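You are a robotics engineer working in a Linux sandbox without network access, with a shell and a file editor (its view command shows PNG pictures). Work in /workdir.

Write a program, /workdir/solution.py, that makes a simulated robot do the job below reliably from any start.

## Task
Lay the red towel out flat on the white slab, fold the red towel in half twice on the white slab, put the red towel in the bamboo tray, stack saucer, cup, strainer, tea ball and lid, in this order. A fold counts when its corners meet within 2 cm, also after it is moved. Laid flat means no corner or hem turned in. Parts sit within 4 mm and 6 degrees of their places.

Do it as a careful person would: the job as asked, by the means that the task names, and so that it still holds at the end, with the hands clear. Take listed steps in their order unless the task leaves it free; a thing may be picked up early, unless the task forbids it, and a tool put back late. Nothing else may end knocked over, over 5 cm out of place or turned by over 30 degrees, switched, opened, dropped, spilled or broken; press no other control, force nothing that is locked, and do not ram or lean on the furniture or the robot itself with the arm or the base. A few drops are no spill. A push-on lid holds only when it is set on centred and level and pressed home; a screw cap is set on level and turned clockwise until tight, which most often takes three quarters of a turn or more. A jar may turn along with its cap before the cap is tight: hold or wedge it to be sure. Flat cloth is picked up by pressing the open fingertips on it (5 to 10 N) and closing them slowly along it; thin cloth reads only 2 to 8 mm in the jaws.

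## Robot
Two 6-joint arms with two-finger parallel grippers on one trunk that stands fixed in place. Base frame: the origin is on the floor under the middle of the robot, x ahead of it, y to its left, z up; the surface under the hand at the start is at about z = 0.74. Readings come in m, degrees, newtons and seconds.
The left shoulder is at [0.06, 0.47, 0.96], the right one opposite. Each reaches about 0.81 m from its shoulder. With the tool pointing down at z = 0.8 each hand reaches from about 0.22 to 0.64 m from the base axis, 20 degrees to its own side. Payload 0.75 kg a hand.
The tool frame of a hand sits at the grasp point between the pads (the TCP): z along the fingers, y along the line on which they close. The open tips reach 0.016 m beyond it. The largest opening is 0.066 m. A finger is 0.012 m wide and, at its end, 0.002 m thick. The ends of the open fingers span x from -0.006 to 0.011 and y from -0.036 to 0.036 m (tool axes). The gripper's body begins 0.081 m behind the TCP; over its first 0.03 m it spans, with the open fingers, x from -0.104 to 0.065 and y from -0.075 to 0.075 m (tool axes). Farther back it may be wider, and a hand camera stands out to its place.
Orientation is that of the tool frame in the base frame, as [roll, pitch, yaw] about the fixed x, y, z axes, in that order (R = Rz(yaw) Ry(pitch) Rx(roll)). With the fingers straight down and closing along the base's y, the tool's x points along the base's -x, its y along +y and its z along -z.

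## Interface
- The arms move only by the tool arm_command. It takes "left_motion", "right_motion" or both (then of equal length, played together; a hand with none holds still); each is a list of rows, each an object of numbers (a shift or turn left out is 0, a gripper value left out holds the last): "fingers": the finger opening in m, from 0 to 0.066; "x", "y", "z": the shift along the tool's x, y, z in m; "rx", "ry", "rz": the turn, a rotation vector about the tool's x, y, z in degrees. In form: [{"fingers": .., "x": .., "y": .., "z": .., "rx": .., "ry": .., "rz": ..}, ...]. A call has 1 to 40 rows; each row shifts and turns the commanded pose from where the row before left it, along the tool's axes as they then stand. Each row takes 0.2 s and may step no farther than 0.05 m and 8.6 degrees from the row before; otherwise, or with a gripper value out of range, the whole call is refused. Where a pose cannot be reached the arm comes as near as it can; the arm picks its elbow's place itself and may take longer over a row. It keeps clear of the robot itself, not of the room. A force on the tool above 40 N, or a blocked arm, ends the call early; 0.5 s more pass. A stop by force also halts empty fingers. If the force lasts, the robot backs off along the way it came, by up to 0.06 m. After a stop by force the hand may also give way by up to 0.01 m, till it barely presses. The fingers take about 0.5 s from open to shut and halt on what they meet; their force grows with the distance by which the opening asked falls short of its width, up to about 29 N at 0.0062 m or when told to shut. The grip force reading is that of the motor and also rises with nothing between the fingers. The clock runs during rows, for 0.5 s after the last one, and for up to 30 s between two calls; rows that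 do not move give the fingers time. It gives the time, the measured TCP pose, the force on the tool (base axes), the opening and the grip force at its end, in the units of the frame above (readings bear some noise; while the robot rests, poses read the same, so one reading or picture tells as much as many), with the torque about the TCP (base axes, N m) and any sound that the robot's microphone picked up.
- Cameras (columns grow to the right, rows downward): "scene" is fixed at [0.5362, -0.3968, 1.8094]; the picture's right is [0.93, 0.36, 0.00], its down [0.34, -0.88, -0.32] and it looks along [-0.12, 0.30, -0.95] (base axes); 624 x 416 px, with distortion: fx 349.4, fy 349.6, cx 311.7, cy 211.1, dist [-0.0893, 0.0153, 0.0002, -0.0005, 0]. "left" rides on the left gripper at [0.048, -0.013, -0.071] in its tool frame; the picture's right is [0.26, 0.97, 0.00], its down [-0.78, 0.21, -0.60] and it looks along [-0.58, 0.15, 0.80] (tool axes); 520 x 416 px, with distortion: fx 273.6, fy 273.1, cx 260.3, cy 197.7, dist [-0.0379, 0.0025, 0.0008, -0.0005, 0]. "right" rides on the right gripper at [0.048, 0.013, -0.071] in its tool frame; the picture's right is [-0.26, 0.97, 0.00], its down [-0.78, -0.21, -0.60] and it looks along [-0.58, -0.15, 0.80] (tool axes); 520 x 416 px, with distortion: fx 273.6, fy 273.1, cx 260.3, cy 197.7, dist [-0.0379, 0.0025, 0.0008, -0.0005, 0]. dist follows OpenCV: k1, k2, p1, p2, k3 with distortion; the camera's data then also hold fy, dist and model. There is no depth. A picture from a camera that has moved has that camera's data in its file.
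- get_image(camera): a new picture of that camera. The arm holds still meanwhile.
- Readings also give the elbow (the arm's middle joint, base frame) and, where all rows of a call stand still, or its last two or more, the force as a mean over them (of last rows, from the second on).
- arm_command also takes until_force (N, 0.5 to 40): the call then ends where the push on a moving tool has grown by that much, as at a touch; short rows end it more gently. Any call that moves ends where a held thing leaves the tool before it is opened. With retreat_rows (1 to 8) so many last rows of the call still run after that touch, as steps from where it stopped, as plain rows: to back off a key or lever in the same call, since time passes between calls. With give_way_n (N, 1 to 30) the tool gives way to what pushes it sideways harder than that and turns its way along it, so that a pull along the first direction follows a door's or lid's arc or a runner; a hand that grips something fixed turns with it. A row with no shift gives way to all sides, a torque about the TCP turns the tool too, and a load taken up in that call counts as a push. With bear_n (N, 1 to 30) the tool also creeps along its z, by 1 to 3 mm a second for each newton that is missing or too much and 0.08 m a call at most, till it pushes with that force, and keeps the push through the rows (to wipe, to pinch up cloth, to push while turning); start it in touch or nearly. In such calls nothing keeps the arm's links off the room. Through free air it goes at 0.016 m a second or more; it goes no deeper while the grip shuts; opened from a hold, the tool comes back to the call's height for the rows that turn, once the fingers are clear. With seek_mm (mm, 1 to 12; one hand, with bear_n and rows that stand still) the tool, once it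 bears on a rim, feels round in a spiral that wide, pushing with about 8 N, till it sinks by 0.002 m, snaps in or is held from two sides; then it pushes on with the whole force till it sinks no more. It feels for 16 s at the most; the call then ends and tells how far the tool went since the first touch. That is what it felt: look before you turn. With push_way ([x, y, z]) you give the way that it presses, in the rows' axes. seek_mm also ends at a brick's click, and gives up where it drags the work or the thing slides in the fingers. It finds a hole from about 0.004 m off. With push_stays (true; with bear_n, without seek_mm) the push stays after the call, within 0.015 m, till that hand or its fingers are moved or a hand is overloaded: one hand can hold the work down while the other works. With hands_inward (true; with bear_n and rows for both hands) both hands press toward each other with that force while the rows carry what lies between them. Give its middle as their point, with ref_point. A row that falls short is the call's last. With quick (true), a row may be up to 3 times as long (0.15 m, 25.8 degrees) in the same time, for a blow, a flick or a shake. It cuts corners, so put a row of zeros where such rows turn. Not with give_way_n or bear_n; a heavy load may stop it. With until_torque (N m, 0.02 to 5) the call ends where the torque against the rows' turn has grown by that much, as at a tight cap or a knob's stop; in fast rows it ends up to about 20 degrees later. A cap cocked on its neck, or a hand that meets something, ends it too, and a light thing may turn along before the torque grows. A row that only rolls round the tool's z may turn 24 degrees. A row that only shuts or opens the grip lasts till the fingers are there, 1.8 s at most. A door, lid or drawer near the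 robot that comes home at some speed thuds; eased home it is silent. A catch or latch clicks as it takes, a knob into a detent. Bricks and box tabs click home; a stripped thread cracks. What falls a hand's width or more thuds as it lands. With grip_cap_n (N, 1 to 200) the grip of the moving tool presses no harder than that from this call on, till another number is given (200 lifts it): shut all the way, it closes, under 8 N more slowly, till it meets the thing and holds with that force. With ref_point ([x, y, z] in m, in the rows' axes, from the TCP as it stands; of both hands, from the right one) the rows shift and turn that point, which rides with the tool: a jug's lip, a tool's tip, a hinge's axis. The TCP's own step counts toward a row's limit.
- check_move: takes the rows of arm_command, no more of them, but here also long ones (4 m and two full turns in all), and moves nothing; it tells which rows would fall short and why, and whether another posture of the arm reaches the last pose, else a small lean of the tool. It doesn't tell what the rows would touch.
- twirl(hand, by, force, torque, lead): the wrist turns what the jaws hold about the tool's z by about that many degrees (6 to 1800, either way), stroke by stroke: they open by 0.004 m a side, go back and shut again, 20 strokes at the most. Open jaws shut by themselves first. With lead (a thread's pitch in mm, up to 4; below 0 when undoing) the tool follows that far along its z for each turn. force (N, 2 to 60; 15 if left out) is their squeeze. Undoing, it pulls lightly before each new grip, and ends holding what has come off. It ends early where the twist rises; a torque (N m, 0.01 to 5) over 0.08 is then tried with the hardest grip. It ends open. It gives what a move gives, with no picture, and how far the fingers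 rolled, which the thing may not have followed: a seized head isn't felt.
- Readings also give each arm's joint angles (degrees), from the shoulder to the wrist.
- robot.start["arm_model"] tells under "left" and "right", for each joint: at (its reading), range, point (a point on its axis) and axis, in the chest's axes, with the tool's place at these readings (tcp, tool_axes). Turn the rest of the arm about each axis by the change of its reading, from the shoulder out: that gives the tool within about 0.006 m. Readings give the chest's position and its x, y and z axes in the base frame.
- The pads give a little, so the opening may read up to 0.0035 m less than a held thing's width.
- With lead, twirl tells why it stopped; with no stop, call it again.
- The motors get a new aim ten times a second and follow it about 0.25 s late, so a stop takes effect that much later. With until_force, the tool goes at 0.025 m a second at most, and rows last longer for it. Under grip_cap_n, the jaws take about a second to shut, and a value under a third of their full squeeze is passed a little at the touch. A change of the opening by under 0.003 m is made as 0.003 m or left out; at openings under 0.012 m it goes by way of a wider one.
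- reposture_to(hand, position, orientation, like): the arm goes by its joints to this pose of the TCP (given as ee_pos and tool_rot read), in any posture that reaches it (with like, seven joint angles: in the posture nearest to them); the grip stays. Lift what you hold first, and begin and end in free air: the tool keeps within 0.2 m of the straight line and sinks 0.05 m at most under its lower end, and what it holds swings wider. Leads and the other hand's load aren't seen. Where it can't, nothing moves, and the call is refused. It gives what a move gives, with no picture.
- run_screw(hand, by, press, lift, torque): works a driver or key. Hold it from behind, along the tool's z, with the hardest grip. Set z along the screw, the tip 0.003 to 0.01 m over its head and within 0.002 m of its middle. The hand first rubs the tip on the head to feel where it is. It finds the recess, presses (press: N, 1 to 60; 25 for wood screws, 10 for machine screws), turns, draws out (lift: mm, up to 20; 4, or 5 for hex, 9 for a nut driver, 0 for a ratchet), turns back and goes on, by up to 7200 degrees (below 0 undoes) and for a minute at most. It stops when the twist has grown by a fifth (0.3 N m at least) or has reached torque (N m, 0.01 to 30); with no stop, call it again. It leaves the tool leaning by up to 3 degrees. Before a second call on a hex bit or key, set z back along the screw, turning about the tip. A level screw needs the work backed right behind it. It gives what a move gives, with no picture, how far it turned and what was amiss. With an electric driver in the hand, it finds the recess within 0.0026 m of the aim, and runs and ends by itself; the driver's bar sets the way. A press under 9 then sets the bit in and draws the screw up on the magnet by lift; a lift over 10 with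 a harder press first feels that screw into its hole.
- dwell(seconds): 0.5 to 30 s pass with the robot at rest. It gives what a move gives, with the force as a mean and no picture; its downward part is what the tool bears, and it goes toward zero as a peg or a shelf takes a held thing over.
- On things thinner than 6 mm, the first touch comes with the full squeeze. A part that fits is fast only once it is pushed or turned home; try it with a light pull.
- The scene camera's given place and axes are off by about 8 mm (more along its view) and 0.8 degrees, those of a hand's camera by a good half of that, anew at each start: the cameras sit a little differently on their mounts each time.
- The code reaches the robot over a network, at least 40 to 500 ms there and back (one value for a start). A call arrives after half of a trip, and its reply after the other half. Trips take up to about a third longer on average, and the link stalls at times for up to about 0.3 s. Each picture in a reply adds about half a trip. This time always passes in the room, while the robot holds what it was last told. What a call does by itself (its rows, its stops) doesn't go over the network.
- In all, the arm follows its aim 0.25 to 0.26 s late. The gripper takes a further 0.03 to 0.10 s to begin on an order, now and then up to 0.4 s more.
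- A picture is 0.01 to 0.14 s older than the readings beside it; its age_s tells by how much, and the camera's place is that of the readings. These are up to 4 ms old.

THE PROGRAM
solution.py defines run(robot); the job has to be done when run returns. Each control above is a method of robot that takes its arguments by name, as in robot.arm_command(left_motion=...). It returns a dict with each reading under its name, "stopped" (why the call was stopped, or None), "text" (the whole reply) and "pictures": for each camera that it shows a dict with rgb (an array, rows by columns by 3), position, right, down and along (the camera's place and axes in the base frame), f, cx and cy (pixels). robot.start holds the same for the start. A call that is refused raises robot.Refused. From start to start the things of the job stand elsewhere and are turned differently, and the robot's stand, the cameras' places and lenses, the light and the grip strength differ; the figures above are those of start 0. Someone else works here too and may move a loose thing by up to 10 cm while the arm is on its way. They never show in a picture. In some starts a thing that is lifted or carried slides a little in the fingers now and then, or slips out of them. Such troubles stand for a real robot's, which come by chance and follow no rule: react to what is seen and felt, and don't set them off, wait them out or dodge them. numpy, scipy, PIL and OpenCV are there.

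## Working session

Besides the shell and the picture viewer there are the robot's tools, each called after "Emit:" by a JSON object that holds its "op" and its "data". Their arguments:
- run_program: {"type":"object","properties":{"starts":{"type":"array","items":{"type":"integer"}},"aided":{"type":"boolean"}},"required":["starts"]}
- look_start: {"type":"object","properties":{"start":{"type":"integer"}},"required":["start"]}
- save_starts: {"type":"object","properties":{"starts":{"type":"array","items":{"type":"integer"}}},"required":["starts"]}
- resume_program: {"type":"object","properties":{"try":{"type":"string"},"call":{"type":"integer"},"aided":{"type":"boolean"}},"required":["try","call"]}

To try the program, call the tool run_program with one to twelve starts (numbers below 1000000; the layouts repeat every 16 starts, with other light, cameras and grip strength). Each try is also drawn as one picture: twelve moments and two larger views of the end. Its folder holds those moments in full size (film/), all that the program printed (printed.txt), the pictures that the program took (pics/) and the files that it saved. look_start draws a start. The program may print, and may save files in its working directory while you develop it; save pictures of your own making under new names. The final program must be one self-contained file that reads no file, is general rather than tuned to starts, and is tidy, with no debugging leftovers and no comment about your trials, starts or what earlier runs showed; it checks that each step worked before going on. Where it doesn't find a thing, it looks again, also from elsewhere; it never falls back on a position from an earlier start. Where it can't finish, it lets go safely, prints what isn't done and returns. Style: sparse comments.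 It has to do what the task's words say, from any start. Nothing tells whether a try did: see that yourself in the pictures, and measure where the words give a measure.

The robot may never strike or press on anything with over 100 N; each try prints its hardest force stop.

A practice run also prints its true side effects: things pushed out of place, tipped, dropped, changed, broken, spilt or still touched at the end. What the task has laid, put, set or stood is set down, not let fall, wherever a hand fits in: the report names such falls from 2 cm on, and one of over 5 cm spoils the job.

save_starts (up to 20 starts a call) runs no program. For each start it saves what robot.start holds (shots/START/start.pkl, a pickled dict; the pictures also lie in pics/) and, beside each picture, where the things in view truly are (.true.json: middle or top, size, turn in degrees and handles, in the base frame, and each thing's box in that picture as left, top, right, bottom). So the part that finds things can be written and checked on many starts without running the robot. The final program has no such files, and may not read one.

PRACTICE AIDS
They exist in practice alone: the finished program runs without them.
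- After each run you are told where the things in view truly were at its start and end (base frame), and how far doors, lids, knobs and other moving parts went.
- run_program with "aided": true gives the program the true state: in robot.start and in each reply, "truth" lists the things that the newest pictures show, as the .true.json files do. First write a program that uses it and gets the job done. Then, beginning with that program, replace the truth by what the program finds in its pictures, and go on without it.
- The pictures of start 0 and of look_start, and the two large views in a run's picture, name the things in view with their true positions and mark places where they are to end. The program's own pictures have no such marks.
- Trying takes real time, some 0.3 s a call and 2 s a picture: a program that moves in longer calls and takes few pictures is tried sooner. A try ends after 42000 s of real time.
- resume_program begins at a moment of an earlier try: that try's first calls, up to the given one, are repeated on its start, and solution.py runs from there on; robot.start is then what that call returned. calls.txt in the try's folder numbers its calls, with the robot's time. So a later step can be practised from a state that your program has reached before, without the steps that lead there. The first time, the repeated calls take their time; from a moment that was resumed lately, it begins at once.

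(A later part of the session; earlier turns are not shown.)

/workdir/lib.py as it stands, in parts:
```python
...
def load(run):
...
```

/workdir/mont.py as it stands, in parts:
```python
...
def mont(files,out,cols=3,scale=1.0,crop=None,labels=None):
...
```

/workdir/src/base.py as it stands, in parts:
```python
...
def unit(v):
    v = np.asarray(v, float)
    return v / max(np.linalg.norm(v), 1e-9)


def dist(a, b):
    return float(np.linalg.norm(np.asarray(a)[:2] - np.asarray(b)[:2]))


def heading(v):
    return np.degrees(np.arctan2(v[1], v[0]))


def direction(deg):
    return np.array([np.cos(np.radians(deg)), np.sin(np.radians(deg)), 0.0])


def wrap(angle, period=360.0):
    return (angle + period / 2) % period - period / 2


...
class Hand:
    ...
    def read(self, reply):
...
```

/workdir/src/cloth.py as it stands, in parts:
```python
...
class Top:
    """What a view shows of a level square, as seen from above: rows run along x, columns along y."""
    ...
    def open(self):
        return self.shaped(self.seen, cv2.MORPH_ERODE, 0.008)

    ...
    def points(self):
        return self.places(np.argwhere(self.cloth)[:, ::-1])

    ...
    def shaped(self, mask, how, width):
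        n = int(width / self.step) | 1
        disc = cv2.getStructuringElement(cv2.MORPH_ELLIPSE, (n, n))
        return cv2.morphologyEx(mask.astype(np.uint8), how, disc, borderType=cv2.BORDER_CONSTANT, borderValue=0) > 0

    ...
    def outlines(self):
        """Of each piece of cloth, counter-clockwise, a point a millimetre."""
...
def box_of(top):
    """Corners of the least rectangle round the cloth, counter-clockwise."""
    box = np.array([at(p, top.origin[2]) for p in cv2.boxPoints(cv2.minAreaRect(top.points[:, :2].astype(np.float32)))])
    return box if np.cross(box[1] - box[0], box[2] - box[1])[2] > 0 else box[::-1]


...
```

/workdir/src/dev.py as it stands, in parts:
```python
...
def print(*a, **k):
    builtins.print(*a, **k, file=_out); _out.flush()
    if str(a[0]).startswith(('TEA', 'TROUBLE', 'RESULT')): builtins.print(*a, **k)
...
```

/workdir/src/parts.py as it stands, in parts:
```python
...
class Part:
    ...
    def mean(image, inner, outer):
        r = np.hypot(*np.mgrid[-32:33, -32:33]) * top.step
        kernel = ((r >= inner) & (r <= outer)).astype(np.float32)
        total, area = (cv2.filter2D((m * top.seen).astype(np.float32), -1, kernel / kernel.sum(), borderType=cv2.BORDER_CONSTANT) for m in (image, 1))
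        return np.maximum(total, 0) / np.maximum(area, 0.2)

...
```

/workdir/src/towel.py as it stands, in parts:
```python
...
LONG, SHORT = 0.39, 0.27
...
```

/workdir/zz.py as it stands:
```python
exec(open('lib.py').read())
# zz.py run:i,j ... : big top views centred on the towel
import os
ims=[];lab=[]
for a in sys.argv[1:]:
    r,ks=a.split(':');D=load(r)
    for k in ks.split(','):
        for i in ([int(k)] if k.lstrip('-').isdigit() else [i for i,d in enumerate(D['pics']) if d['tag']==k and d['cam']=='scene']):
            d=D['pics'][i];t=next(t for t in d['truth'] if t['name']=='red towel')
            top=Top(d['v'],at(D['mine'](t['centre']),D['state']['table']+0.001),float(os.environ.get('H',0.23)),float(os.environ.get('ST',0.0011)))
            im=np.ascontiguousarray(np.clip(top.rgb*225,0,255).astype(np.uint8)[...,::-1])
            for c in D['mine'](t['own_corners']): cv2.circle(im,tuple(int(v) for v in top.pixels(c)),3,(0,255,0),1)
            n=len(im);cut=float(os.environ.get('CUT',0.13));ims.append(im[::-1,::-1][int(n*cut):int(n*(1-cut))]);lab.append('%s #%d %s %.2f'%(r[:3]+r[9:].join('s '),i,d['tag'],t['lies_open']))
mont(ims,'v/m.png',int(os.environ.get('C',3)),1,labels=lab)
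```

View /workdir/v/m.png

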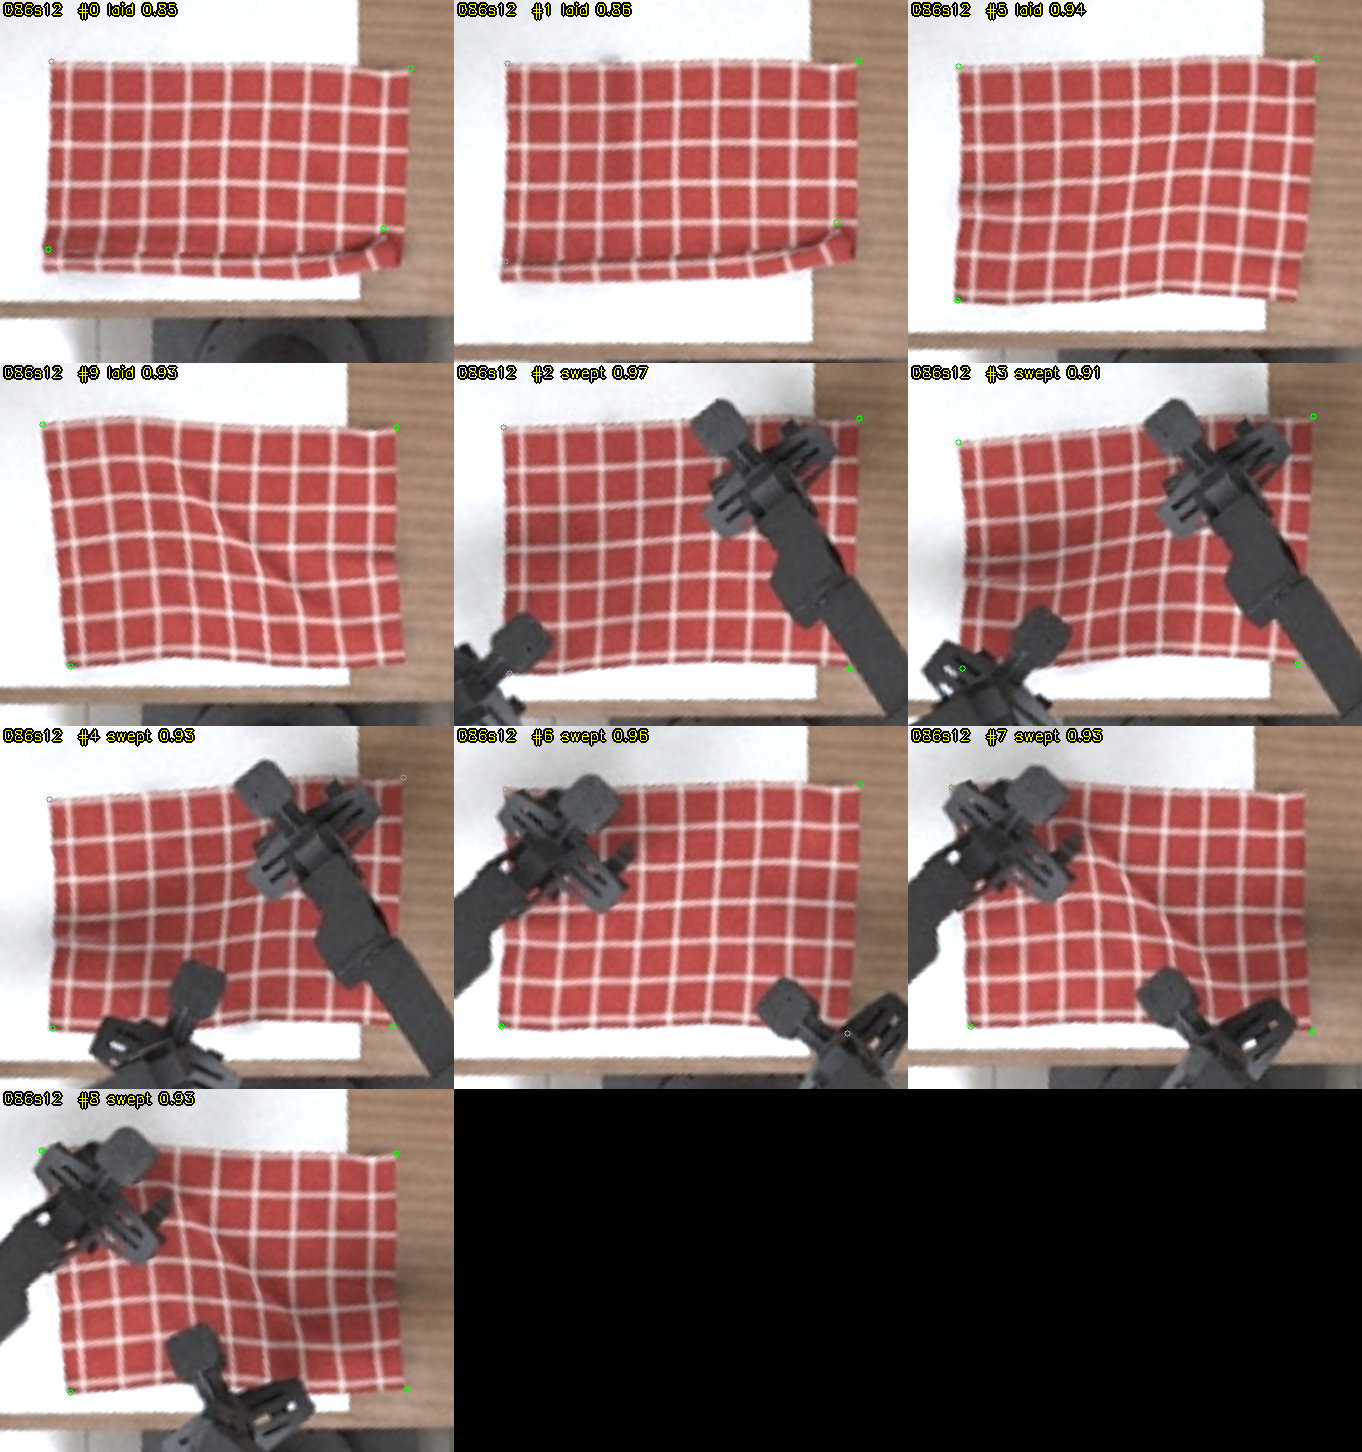

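```bash
cd /workdir; for e in e24 e27 e28 e29 e33; do echo "# $e"; cat src/$e.py; done; cat lib.py
```

```text
# e24

def slide(rig, centre, yaw, goal, turn):
    """Moves the flat towel under pressed fingertips."""
    def spots(c, a, height):
        return {h: (at(c + h.side * 0.14 * direction(a + 90) + (-0.06 if h is rig.left else -0.02) * direction(a), rig.table + height), tool(a - 45 * h.side), 0.03) for h in rig.hands}
    rig.go(audit(rig, [spots(centre, yaw, 0.08), spots(centre, yaw, 0.015)]))
    rig.go(spots(centre, yaw, -0.004), step=0.006, free=False)
    rig.go(audit(rig, [spots(centre + s * (goal - centre), yaw + s * (turn - yaw), -0.004) for s in (0.33, 0.67, 1)]), step=0.01, free=False)
    state(rig, 'slid')
    rig.go(spots(goal, turn, 0.06), step=0.015)

def job(rig):
    L, R = rig.hands
    resume(rig, '019_start9'); z = rig.table
    slide_tray(rig, true_tray(rig), (np.array([0.43, -0.45, z]), 0.0)); park(rig)
    box = box_of(overview(rig)); m, yaw, w = edge_between(rig, edge_facing(rig, box, 0))
    slide(rig, box.mean(0), yaw, np.array([0.455, -0.075, z]), 20); park(rig)
    corners_now(rig, 'slid')
    edge = take_edge(rig, edge_facing(rig, box_of(overview(rig)), -70), 0.019)
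    if not edge: return
    a = 45
    tail, yaw, width = fold_over(rig, edge, np.array([0.29, -0.02, z]) + SHORT / 2 * direction(a - 90), a, LONG)
    see_edge(rig, ends(rig, tail, yaw, width), 'fold1'); park(rig); corners_now(rig, 'fold1')
# e27

def job(rig):
    L, R = rig.hands
    resume(rig, '047_start9'); z = rig.table
    edge = take_edge(rig, edge_facing(rig, box_of(overview(rig)), -45), 0.025)
    if not edge: return
    start, first, width = edge
    apart = width - 2 * INSET + 0.01
    def tell(tag, m0, yaw):
        c = corners_now(rig, tag, False); m = (L.tip + R.tip) / 2; way = direction(yaw)
        print('  %-8s hands s %.0f h %.0f  s,t,h' % (tag, (m - m0) @ way * 1000, (m[2] - z) * 1000), [((k - m0) @ np.array([way, direction(yaw + 90), UP]).T * 1000).round().astype(int).tolist() for k in c], 'pairs %.0f %.0f' % (np.linalg.norm(c[0] - c[1]) * 1000, np.linalg.norm(c[2] - c[3]) * 1000))
    start = at(start, z)
    for s, h in ((0.035, 0.06), (0.08, 0.15), (0.12, 0.23), (0.13, 0.31)):
        rig.go(on_edge(rig, start + s * direction(first), first, h, apart), step=0.012, free=False)
        if h == 0.06: apart = dist(L.tip, R.tip) + 0.008
        tell('lift', start, first)
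    m0, yaw = np.array([0.29, 0.085, z]), -35
    rig.go(on_edge(rig, m0, yaw, 0.31, apart), step=0.015, rest=2, free=False); tell('hang', m0, yaw)
    for k, h in enumerate(np.arange(0.27, 0.195, -0.01)):
        rig.go(on_edge(rig, m0 + 0.015 * k * direction(yaw), yaw, h, apart), step=0.012, free=False)
        tell('land', m0, yaw); rig.look(R, 'land')
# e28

def job(rig):
    L, R = rig.hands
    resume(rig, '053_start9'); z = rig.table
    _, yaw, apart = edge_between(rig, {h: h.tip for h in rig.hands}); apart += 0.006
    def tell(tag, m0, yaw):
        c = corners_now(rig, tag, False); m = (L.tip + R.tip) / 2; way = direction(yaw)
        print('  %-8s hands s %.0f h %.0f  s,t,h' % (tag, (m - m0) @ way * 1000, (m[2] - z) * 1000), [((k - m0) @ np.array([way, direction(yaw + 90), UP]).T * 1000).round().astype(int).tolist() for k in c[2:]], 'pairs %.0f %.0f' % (np.linalg.norm(c[0] - c[1]) * 1000, np.linalg.norm(c[2] - c[3]) * 1000))
    m0, yaw = np.array([0.29, 0.085, z]), -35
    for s, h in variant():
        rig.go(on_edge(rig, m0 + s * direction(yaw), yaw, h, apart), step=0.012, free=False)
        tell('land', m0, yaw)
    rig.look(R, 'land')
# e29

def job(rig):
    L, R = rig.hands
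    resume(rig, '054_start9'); z = rig.table; V = variant()
    m, yaw, apart = edge_between(rig, {h: h.tip for h in rig.hands}); apart += 0.006
    m0, yaw = np.array([0.29, 0.085, z]), -35
    rig.go(audit(rig, [on_edge(rig, m0 + s * direction(yaw), yaw, h, apart, turn=t) for s, h, t in [(0.305, 0.09, 45), (0.27, 0.07, 60), (0.235, 0.05, V['turn'])]]), step=0.012, rest=1, free=False)
    guess = at(R.tip - 0.035 * direction(yaw), z)
    point, yaw, score = fit_corner(Top(rig.look(R, 'over'), guess + 0.002 * UP, 0.13, 0.0008), guess, yaw, -1)
    print(point, yaw, score); corners_now(rig, 'over')
    def E(s, h, w=apart): return on_edge(rig, point + s * direction(yaw) + (apart / 2 + V['t']) * direction(yaw + 90), yaw, h, w, turn=V['turn'])
    rig.go(audit(rig, [E(0.03, 0.04), E(0.018, 0.025), E(V['s'], 0.014, apart - 0.002)]), step=0.01, free=False)
    spreadof(rig, 'down'); state(rig, 'down'); rig.look(R, 'down')
    rig.go({h: [(None, None, 0.012), (None, None, 0.024), (h.goal[0] + 0.06 * UP,)] for h in rig.hands}, step=0.015, free=False)
    rig.go({h: (h.goal[0] + 0.05 * UP + 0.06 * h.side * direction(yaw + 90),) for h in rig.hands})
    see_edge(rig, ends(rig, point + 0.097 * direction(yaw + 90), yaw, 0.195), 'fold2'); park(rig); spreadof(rig, 'fold2')
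# e33

def job(rig):
    L, R = rig.hands
    resume(rig, '056_start9'); z = rig.table; V = variant()
    box = box_of(overview(rig)); e = edge_facing(rig, box, 135); m, yaw, w = edge_between(rig, e); yaw %= 360
    p = at(m, z + 0.1); rig.go({R: (p, R.ease(p, tool(yaw - 90)), OPEN)}, rest=1)
    top = Top(rig.look(R, 'spine'), at(m, z + 0.008), 0.13, 0.0008)
    line = np.concatenate([l[top.value(top.open, l) > 0.99] for l in top.outlines()]) - m
    s, t = line @ direction(yaw), line @ direction(yaw + 90)
    s0 = np.median(s[(abs(t) < 0.04) & (abs(s) < 0.03)]); print(m, yaw, s0)
    m = at(m + s0 * direction(yaw), z); way = direction(yaw); spreadof(rig, 'begin')
    W, IN = V['in'] + 0.01, V['in']
    spot = lambda w, h: m + (IN - w / 2) * way + h * UP
    R0 = R.ease(spot(W, 0), tool(yaw - 90), 6)
    rolled = lambda w: turned(min(V['d'] / w, 0.35) * direction(yaw - 90)) @ R0
    rig.go({R: [(spot(W, 0.06), rolled(W), W), (spot(W, 0.025),)]}); rig.settle([R], 0.002)
    rig.go({R: (spot(W, 0.0),)}, step=0.006, free=False); spreadof(rig, 'down'); state(rig, 'down', R); rig.look(R, 'down')
    for _ in range(2):
        if rig.go({R: [(spot(w, 0.0), rolled(w), w) for w in np.linspace(min(W, R.gap), 0.014, 7)[1:]] + [(spot(0.008, 0.002), None, 0)] * 2}, free=False): break
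    spreadof(rig, 'shut'); state(rig, 'shut', R); rig.look(R, 'shut')
    if not holds(R): return
    c, a = true_tray(rig)
    end = c - 0.055 * direction(a + 90)
    p0 = spot(0, 0)
    rig.go({R: (p0 - 0.015 * way + 0.035 * UP,)}, step=0.008, free=False); spreadof(rig, 'lift')
    P = [p0 - 0.015 * way, p0 - 0.06 * way, end + 0.28 * direction(a + 90), end + 0.15 * direction(a + 90)]
    path = []
    for u in np.linspace(0, 1, 7)[1:]:
        q = at((1 - u) ** 3 * P[0] + 3 * u * (1 - u) ** 2 * P[1] + 3 * u * u * (1 - u) * P[2] + u ** 3 * P[3], z + 0.036)
        path.append((q, R.ease(q, tool(yaw - 90 + u * (a - yaw + 90)))))
    for k in (0, 3):
        rig.go({R: path[k:k + 3]}, step=0.015, free=False); spreadof(rig, 'drag')
    for s, h in ((0.08, 0.036), (0.03, 0.03), (0.0, 0.02), (0.0, 0.012)):
        rig.go({R: (end + s * direction(a + 90) + h * UP,)}, step=0.01, free=False); spreadof(rig, 'lay')
    rig.go({R: [(None, None, 0.014), (None, None, 0.03), (R.goal[0] + 0.06 * UP,)]}, step=0.015, free=False)
    hover(rig, {R: c - [0.05, 0, 0]}, 0.17); park(rig); spreadof(rig, 'end')
import pickle,json,time,sys
exec(''.join(open(f'src/{n}.py').read() for n in 'base cam calib cloth towel flat tray parts'.split()))
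np.set_printoptions(precision=4, suppress=True, linewidth=200)
from mont import mont
def load(run):
    D=pickle.load(open(f'runs/{run}/log.pkl','rb')); S=D['state']
    for d in D['pics']:
        if d['pic']['rgb'].ndim<3: d['pic']['rgb']=cv2.imdecode(d['pic']['rgb'],1)
        if 'p' in d:
            v=View(d['pic']); v.p,v.R=d['p'],d['R']; v.white=S['white'][d['cam']]; v.clear=np.ones(v.rgb.shape[:2],np.uint8); v.hand=d['cam']!='scene'
            if d['cam']!='scene': v.clear[S['hands'][d['cam']][3]]=0
            d['v']=v
    s0=np.array(next(t for t in D['start0']['truth'] if t['name']=='white slab')['top'])
    D['mine']=lambda p:(np.array(p)-s0)@about_z(S['slab_yaw']).T+S['slab']
    D['T']={t['name']:t for d in D['pics'][::-1] for t in d['truth'] or []}
    return D
```

```bash
cd /workdir && for r in 047 054 056 061; do for d in runs/${r}_*; do echo "## $d"; cat $d/printed.txt | grep -v audit | cut -c1-220 | tail -32; done; done
```

```text
## runs/047_start9
slid     t=239 l [0.3609 0.0391 0.7406] gap 0.0299 F [-4.1  8.   9.6] | r [ 0.4825 -0.2064  0.7399] gap 0.0295 F [-8.4 -4.1  5.4] | 
  towel slid [[653, -202, 740], [520, 162, 747], [273, 71, 740], [393, -288, 740]] 0.98 0.75
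    corner left [522. 165.] True
    corner right [271.  74.] True
!! call not played 260.3 stopped in row 5 (left hand): the held thing left the tool; the commanded pose is now the measured one []
!! call not played 262.0 stopped in row 3 (left hand): the held thing left the tool; the commanded pose is now the measured one []
!! call not played 263.6 stopped in row 3 (left hand): the held thing left the tool; the commanded pose is now the measured one []
  pinch left down [-0.2  0.1 -1.4] shut [ 0.4 -1.7 -1.8] gap 0.0017 7.4 t 265.1
  pinch right down [0.7 0.4 1. ] shut [ 0.5  1.3 -0.5] gap 0.0021 5.3 t 265.1
  towel lifted [[656, -195, 740], [520, 139, 796], [284, 56, 796], [397, -288, 740]] 0.89 0.813
  taut 0.2360501860698835 0.2427939730171438 0.24716202808100463 0.0017 0.002
  towel hang [[251, -82, 789], [267, -53, 1152], [446, -234, 1153], [484, -219, 800]] 0.11 1.169
  towel over [[280, -45, 742], [356, 33, 864], [528, -148, 857], [484, -227, 749]] 0.52 0.876
    over left [280. -47.] False
    over right [ 482. -230.] False
    over left [279. -46.] True
    over right [ 482. -231.] True
  towel down [[281, -44, 740], [297, -43, 744], [476, -218, 744], [486, -230, 741]] 0.51 0.762
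down     t=290 l [ 0.2968 -0.0443  0.743 ] gap 0.0017 F [ 1.4 -1.6  3.5] | r [ 0.4754 -0.213   0.7407] gap 0.0020 F [-6.8 -3.2  2.4] | 
    fold1 left [280. -58.] True
    fold1 right [ 499. -233.] True
  towel fold1 [[282, -58, 741], [295, -60, 743], [491, -220, 743], [502, -228, 747]] 0.51 0.759
## runs/054_start9
VARIANT [(0.14,0.19),(0.18,0.185),(0.22,0.18),(0.26,0.17),(0.29,0.14),(0.30,0.11),(0.26,0.09),(0.22,0.07),(0.19,0.05)]
  land     hands s 140 h 190  s,t,h [[108, -69, 1], [86, -67, 1]] pairs 17 23
  land     hands s 180 h 184  s,t,h [[136, -73, 3], [115, -71, 1]] pairs 16 21
  land     hands s 220 h 180  s,t,h [[173, -73, 1], [157, -71, 1]] pairs 17 16
  land     hands s 259 h 170  s,t,h [[204, -64, 1], [187, -60, 1]] pairs 16 18
  land     hands s 289 h 139  s,t,h [[208, -63, 1], [192, -59, 1]] pairs 17 16
  land     hands s 299 h 109  s,t,h [[209, -62, 1], [193, -59, 1]] pairs 17 16
  land     hands s 260 h 89  s,t,h [[209, -62, 1], [192, -59, 1]] pairs 16 17
  land     hands s 219 h 68  s,t,h [[209, -62, 1], [192, -59, 1]] pairs 17 17
  land     hands s 189 h 48  s,t,h [[209, -62, 1], [192, -59, 1]] pairs 17 17
## runs/056_start9
VARIANT dict(turn=80,s=0.009,t=0.016)
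[ 0.4147 -0.0748  0.7392] -45 32.46157702292916
  towel over [[425, -128, 780], [437, -117, 787], [426, -86, 740], [415, -75, 740]] 0.25 0.817
  down spread 20 [[-3, -5, 3], [10, 4, 10], [2, -5, 1], [-10, 6, 1]] at [ 0.423 -0.08 ] 0.24 0.787
down     t=361 l [0.5369 0.039  0.7438] gap 0.0023 F [ 13.5 -12.1  -1.5] | r [ 0.4349 -0.0755  0.7444] gap 0.0021 F [-2.8 -4.7  2.3] | 
    fold2 left [549.  86.] True
    fold2 right [419. -63.] True
  fold2 spread 20 [[-7, 2, 7], [11, 5, 6], [4, -9, 1], [-9, 2, 1]] at [ 0.429 -0.066] 0.26 0.78
## runs/061_start9
VARIANT {'in':0.042,'d':0.007}
[ 0.5858 -0.0808  0.7402] 140.55994868677394 0.000971634889144332
  begin spread 20 [[-7, 2, 7], [11, 5, 6], [4, -9, 1], [-9, 2, 1]] at [ 0.429 -0.066] 0.26 0.78
  down spread 20 [[-6, 2, 8], [11, 5, 6], [3, -9, 1], [-9, 2, 1]] at [ 0.429 -0.066] 0.26 0.78
down     t=391 r [ 0.5741 -0.0684  0.7458] gap 0.0519 F [-6.1 -3.9  2.8] | 
  shut spread 20 [[-7, 2, 8], [11, 5, 6], [4, -10, 1], [-9, 2, 1]] at [ 0.423 -0.061] 0.24 0.778
shut     t=393 r [ 0.5609 -0.0554  0.7516] gap 0.0042 F [14.7  7.1  0.3] | 
  lift spread 19 [[-7, 3, 8], [11, 6, 6], [4, -9, 1], [-7, 1, 1]] at [ 0.429 -0.068] 0.23 0.79
  drag spread 25 [[-4, 12, 5], [10, 1, 5], [0, -13, 1], [-5, -1, 1]] at [ 0.388 -0.109] 0.22 0.8
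  drag spread 23 [[-1, 12, 5], [10, 0, 6], [-3, -11, 1], [-5, -2, 1]] at [ 0.32  -0.267] 0.22 0.803
  lay spread 23 [[-2, 13, 3], [9, 4, 9], [-4, -10, 8], [-4, -8, 8]] at [ 0.325 -0.32 ] 0.23 0.803
  lay spread 26 [[-5, 15, 15], [7, 5, 17], [-2, -11, 7], [-1, -8, 8]] at [ 0.314 -0.375] 0.24 0.795
  lay spread 27 [[-5, 15, 11], [8, 7, 13], [-2, -12, 7], [-1, -9, 8]] at [ 0.316 -0.399] 0.25 0.786
  lay spread 27 [[-5, 15, 11], [8, 7, 13], [-2, -12, 7], [-2, -9, 8]] at [ 0.315 -0.399] 0.25 0.783
  end spread 27 [[-5, 15, 12], [8, 7, 13], [-2, -12, 7], [-2, -9, 8]] at [ 0.315 -0.398] 0.26 0.779
```

```bash
cd /workdir && ls runs/061_start9 runs/061_start9/pics runs/056_start9/pics runs/047_start9/pics; python3 - <<'E'
import cv2,glob
from mont import mont
f=sorted(glob.glob('runs/047_start9/pics/*.png'))[-4:]+sorted(glob.glob('runs/056_start9/pics/*.png'))[-4:]+sorted(glob.glob('runs/061_start9/pics/*right.png'))[-4:]
mont([cv2.resize(cv2.imread(x),(400,300)) for x in f],'v/m.png',4,1,labels=[x[5:8]+x.split('/')[-1] for x in f])
E
```

```text
runs/061_start9:
calls.txt
film.png
log.pkl
printed.txt
solution.pyls: cannot access 'runs/061_start9/pics': No such file or directory
ls: cannot access 'runs/056_start9/pics': No such file or directory
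ls: cannot access 'runs/047_start9/pics': No such file or directory
Traceback (most recent call last):
  File "<stdin>", line 4, in <module>
  File "/workdir/mont.py", line 12, in mont
    H=max(i.shape[0] for i in ims);W=max(i.shape[1] for i in ims)
ValueError: max() iterable argument is empty
```

View /workdir/v/m.png

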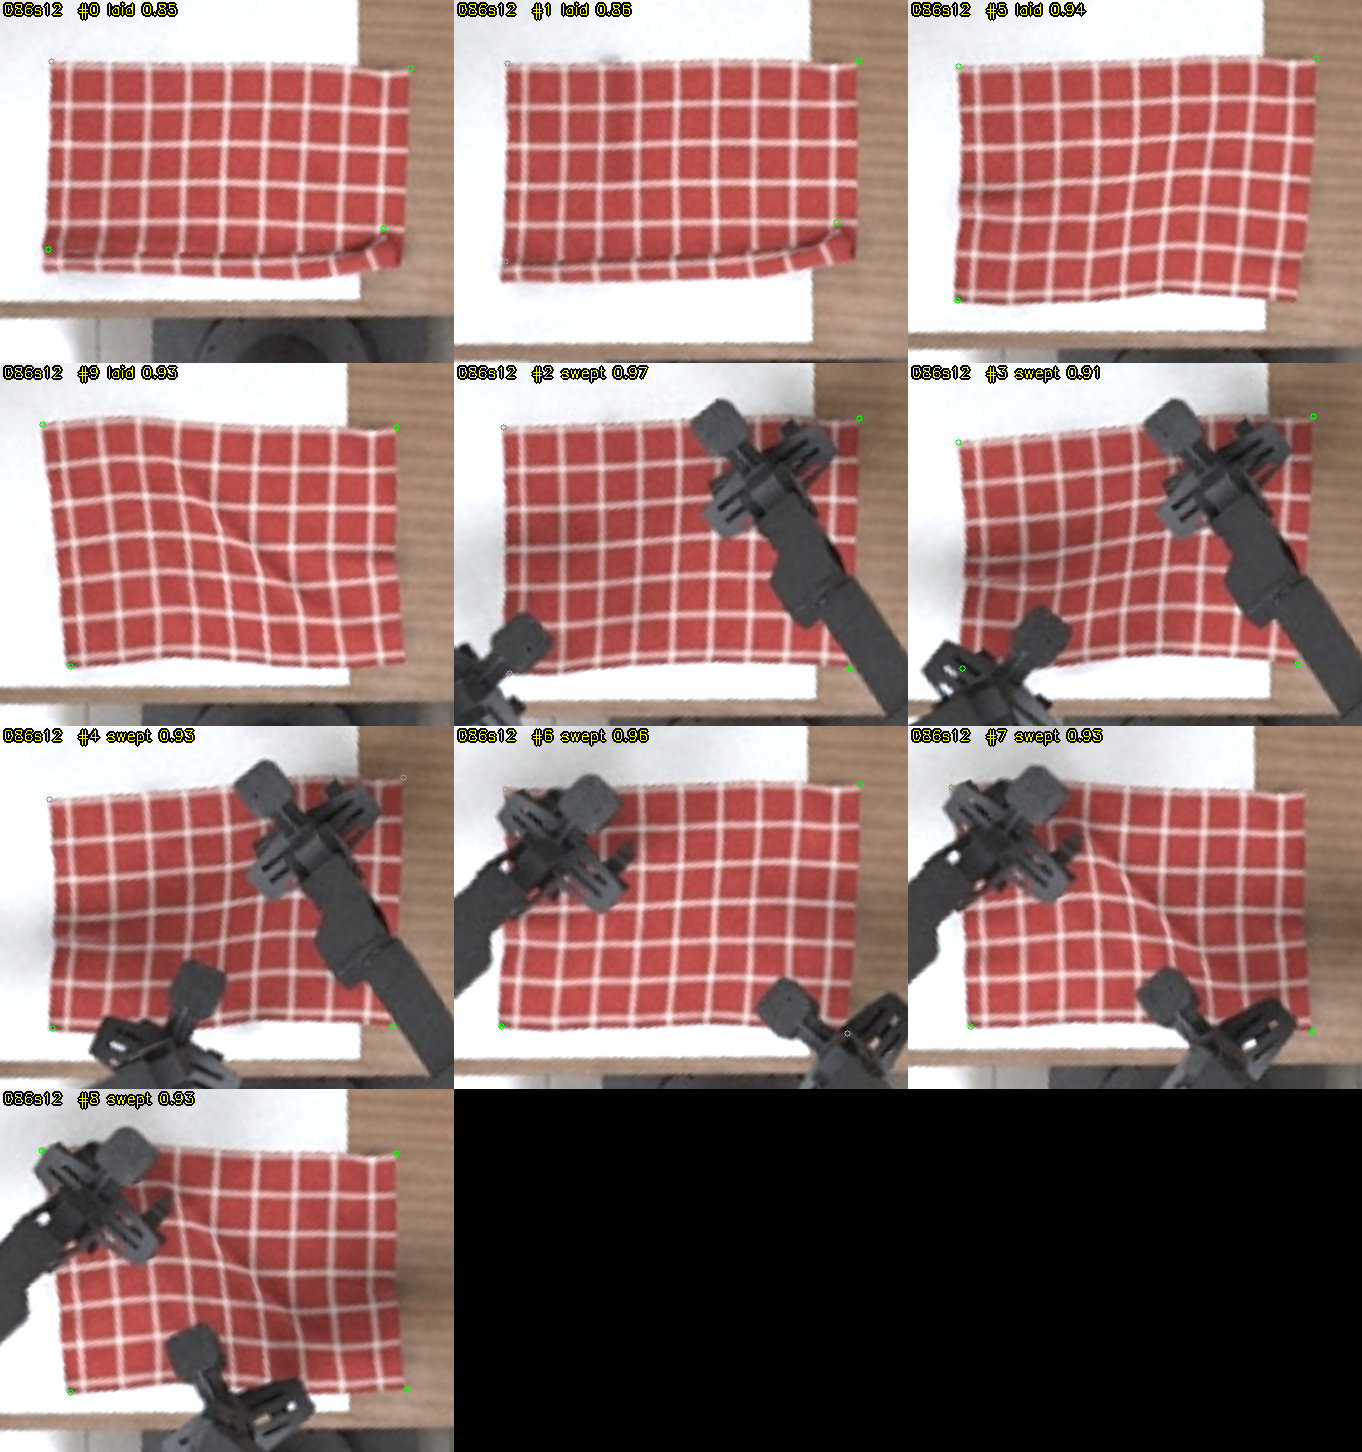

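```bash
cd /workdir && cat > raw.py <<'E'
import pickle,sys,os,cv2
from mont import mont
# raw.py run:tag,tag|i ... : raw pictures
ims=[];lab=[];W=int(os.environ.get('W',380))
for a in sys.argv[1:]:
    r,ks=a.split(':');D=pickle.load(open(f'runs/{r}/log.pkl','rb'))
    for k in ks.split(','):
        for i in ([int(k)] if k.lstrip('-').isdigit() else [i for i,d in enumerate(D['pics']) if d['tag']==k and d['cam']!='scene']):
            d=D['pics'][i];im=d['pic']['rgb']
            if im.ndim<3: im=cv2.imdecode(im,1)
            im=im[...,::-1] if d['cam']=='scene' else im[::-1,::-1,::-1]
            ims.append(cv2.resize(im,(W,W*4//5),interpolation=cv2.INTER_AREA));lab.append('%s #%d %s'%(r[:3]+r[9:].join('s '),i,d['tag']))
mont(ims,'v/m.png',int(os.environ.get('C',4)),1,labels=lab)
E
python3 raw.py 047_start9:fold1 056_start9:over,down,fold2 061_start9:spine,hover && echo ok
```

```text
ok
```

View /workdir/v/m.png

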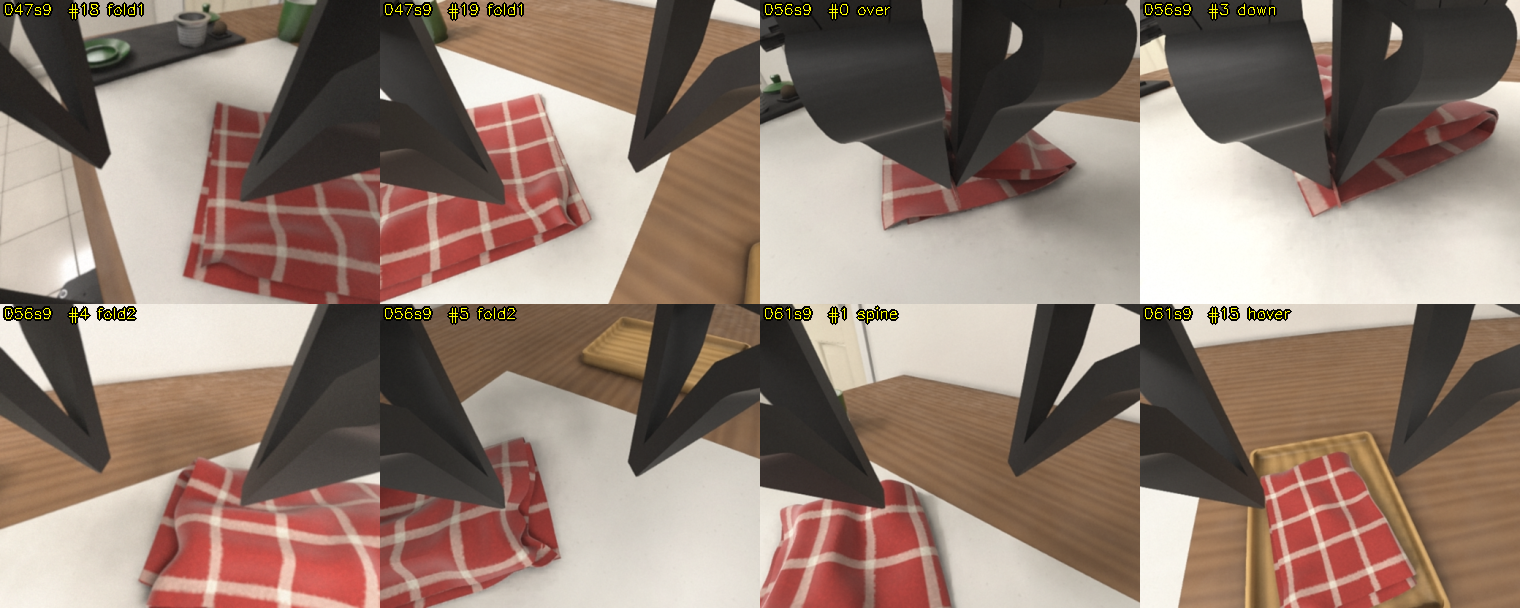

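```bash
cd /workdir && cp src/flat.py old/flat_v2.py && cp src/cloth.py old/cloth_v2.py && cp src/towel.py old/towel_v3.py && cat > t16.py <<'E'
exec(open('lib.py').read())
import glob
class Sheet:
    def __init__(self, top):
        line = max(top.outlines(), key=len)
        self.middle, self.share = top.points.mean(0), len(top.points) * top.step ** 2 / (LONG * SHORT)
        box = box_of(top)
        self.yaw = wrap(heading(max(box[1] - box[0], box[2] - box[1], key=np.linalg.norm)) + 90, 180)
        ahead, behind = np.roll(line, -20, 0) - line, np.roll(line, 20, 0) - line
        angle = np.degrees(np.arctan2(np.cross(ahead, behind)[:, 2], np.sum(ahead * behind, 1))) % 360
        ends = [int(np.argmax(line @ direction(self.yaw + turn))) for turn in (45, 135, 225, 315)]
        self.corners, self.angles = line[ends], ndimage.minimum_filter1d(angle, 9, mode='wrap')[ends]
        self.lack = [SHORT, LONG] * 2 - np.linalg.norm(np.roll(self.corners, -1, 0) - self.corners, axis=1)
        self.dents = np.array([np.abs(np.cross(np.roll(line, -a, 0)[:(b - a) % len(line) + 1] - line[a], unit(line[b] - line[a]))[:, 2]).max() for a, b in zip(ends, np.roll(ends, -1))])
rows=[]
for r in sorted(glob.glob('runs/07[1-9]_*')+glob.glob('runs/08[0-6]_*')):
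    try: D=load(r[5:])
    except Exception as e: continue
    for i,d in enumerate(D['pics']):
        if d['cam']=='scene' and d['tag'] in('state','laid') and 'v' in d:
            t=next((t for t in d['truth'] if t['name']=='red towel'),None)
            if t and t['lies_open']>0.88:
                s=Sheet(Top(d['v'],D['state']['slab']+[0,-0.1,0.001],0.56,0.002))
                c=D['mine'](t['own_corners']); off=[min(dist(p,q) for q in c) for p in s.corners]
                rows.append((t['lies_open'],r[5:],i,'%.3f'%s.share,s.angles.round().astype(int),(s.lack*1000).round().astype(int),(s.dents*1000).round().astype(int),'off',(np.array(off)*1000).round().astype(int),t['top_z']))
for r in sorted(rows,key=lambda r:r[0]): print(*r)
E
python3 t16.py
```

```text
0.89 071_start13 46 0.921 [102  84 121 139] [25 22 41  8] [16 15 10 14] off [ 4  2  1 15] 0.762
0.89 071_start3 29 0.878 [93 91 82 88] [33 21  9 43] [27 16 19 11] off [ 7  5  5 23] 0.765
0.89 081_start12 39 0.937 [ 93  95 139 107] [ 2  7 57 -1] [ 7 10 12  4] off [ 4  8 51  3] 0.761
0.9 071_start13 32 0.919 [102  79 104 124] [ 4  4 50 30] [ 5 20  8  4] off [3 4 3 9] 0.762
0.9 071_start13 35 0.929 [ 98  94 104 122] [ 1  3 42 41] [ 6 16  6  7] off [ 2  4  2 14] 0.76
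0.9 071_start14 44 0.917 [101 115  80 129] [12  9 44 37] [ 9 24 21  3] off [ 1  5  8 32] 0.771
0.9 071_start3 35 0.907 [ 97  84  92 100] [19 16 27 39] [ 7 13 21  6] off [ 8  4  8 28] 0.76
0.9 071_start5 43 0.923 [122 103 121 115] [71 26 17 22] [ 5 33 18 21] off [15 20  2 16] 0.769
0.9 071_start7 26 0.943 [ 85 105  90 125] [-3 37 42  7] [ 7 12 10 12] off [ 5  4 44  4] 0.77
0.9 081_start0 60 0.958 [144  82 101  93] [51 11 -3  8] [17  9  7 11] off [13 11  1  1] 0.759
0.9 081_start0 61 0.943 [122  85  98  96] [57 18 -3 -6] [12  5  9 18] off [13 12  2  4] 0.76
0.9 081_start12 41 0.947 [ 95  94 138 113] [ 8 13 64 -3] [ 9 31 11  6] off [ 6  5 52  2] 0.762
0.91 071_start1 49 0.937 [ 94  87  89 110] [ 4 12 43  3] [ 3 16 19  8] off [2 4 4 1] 0.763
0.91 081_start12 40 0.966 [ 94 100 137 109] [ 0 11 58 -2] [ 8 24 11  6] off [ 3  6 52  4] 0.765
0.92 071_start12 30 0.951 [106 103  96 108] [50  7  3  2] [26 21  7  9] off [3 4 4 5] 0.764
0.92 071_start13 29 0.942 [101  89 107  84] [30  0 12 41] [11 19 18  4] off [ 3  5  2 13] 0.765
0.92 071_start3 32 0.919 [95 80 94 98] [ 6 16 23 42] [ 7 12 21  5] off [ 7  4  8 30] 0.762
0.92 071_start7 32 0.948 [ 98  97  84 104] [54 18  3  2] [26 41  4  6] off [4 8 1 3] 0.765
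0.92 080_start5 36 0.954 [149  73  97  75] [36  5 -1  9] [21  9 18 15] off [10  2 28  1] 0.763
0.93 086_start12 9 0.973 [ 95 111 100 117] [ 3 21  8  5] [ 5 10  6 10] off [3 1 5 3] 0.754
0.94 071_start14 47 0.962 [107 105  87 104] [12  8  8 55] [ 9 10 29  4] off [ 1  1  5 35] 0.761
0.94 086_start12 5 0.982 [ 97 105 100 105] [15 13  4  0] [ 4 11 10  8] off [4 1 2 4] 0.756
0.95 071_start12 33 0.977 [ 91  97  90 109] [29  8  1  5] [17 15  8  5] off [4 3 2 4] 0.759
0.95 071_start13 26 0.996 [102  82 110 108] [32 13 -3  0] [12 18 10  8] off [ 2 12  1  1] 0.762
0.95 071_start5 54 0.986 [107 124  85 130] [16 16  0 36] [10 10 29  4] off [ 1  7  4 31] 0.755
0.95 071_start7 46 0.982 [97 98 92 99] [ 9 10 15  1] [5 8 3 4] off [3 3 6 2] 0.75
0.96 071_start1 52 0.987 [ 95  87  87 104] [12  7 10  1] [3 9 5 6] off [3 4 5 1] 0.751
0.96 071_start12 36 0.994 [101  94  97 102] [21 11  5 -2] [11 13  4  5] off [5 2 3 2] 0.759
0.96 071_start7 29 0.967 [ 95  90  83 101] [40 11 -1  3] [25 28  6  4] off [4 4 2 4] 0.766
0.97 071_start0 29 0.996 [109  92 103 104] [ 6  6 23  6] [ 7  7  6 13] off [5 2 6 6] 0.757
0.97 071_start11 37 1.024 [104  89 100 100] [-2  7  3  5] [8 6 7 2] off [2 4 4 2] 0.748
0.97 071_start2 46 1.013 [ 98 102 101 107] [19  0  6  1] [ 5 14  6  4] off [0 3 6 1] 0.755
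0.97 071_start7 35 0.987 [100  99  85 106] [23  5  8  3] [14 17  4  4] off [4 5 3 4] 0.759
0.98 077_start5 34 1.010 [147  90 110  86] [11  6 17  3] [10 19  7 12] off [12  3 14  2] 0.765
```

```bash
cd /workdir && H=0.24 ST=0.0012 C=4 CUT=0.12 python3 zz.py 077_start5:34 071_start7:35,46 071_start0:29 071_start12:33,36 071_start13:26 071_start2:46; cp v/m.png v/a.png; cat > t17.py <<'E'
exec(open('lib.py').read())
ims=[]
for r,i in (('081_start10',-1),('081_start8',13),('081_start12',-1),('081_start6',-1)):
    D=load(r); d=[d for d in D['pics'] if d['cam']=='scene' and d['tag'] in('state','laid')][0 if i>0 else -1]
    top=Top(d['v'],D['state']['slab']+[0,0.1,0.001],0.36,0.002)
    dark=top.shaped((top.rgb[...,0]<0.45)&top.seen&~top.shaped(top.cloth,cv2.MORPH_DILATE,0.012),cv2.MORPH_OPEN,0.014)
    im=np.clip(top.rgb*225,0,255).astype(np.uint8); im[dark&~ndimage.binary_erosion(dark)]=(0,255,255)
    ims.append(np.ascontiguousarray(im[::-1,::-1,::-1]))
mont(ims,'v/m.png',4,1)
a,b=cv2.imread('v/a.png'),cv2.imread('v/m.png');b=cv2.copyMakeBorder(b,0,0,0,max(a.shape[1]-b.shape[1],0),0);cv2.imwrite('v/m.png',np.r_[a,b[:,:a.shape[1]]])
E
python3 t17.py
```

```text
(no output)
```

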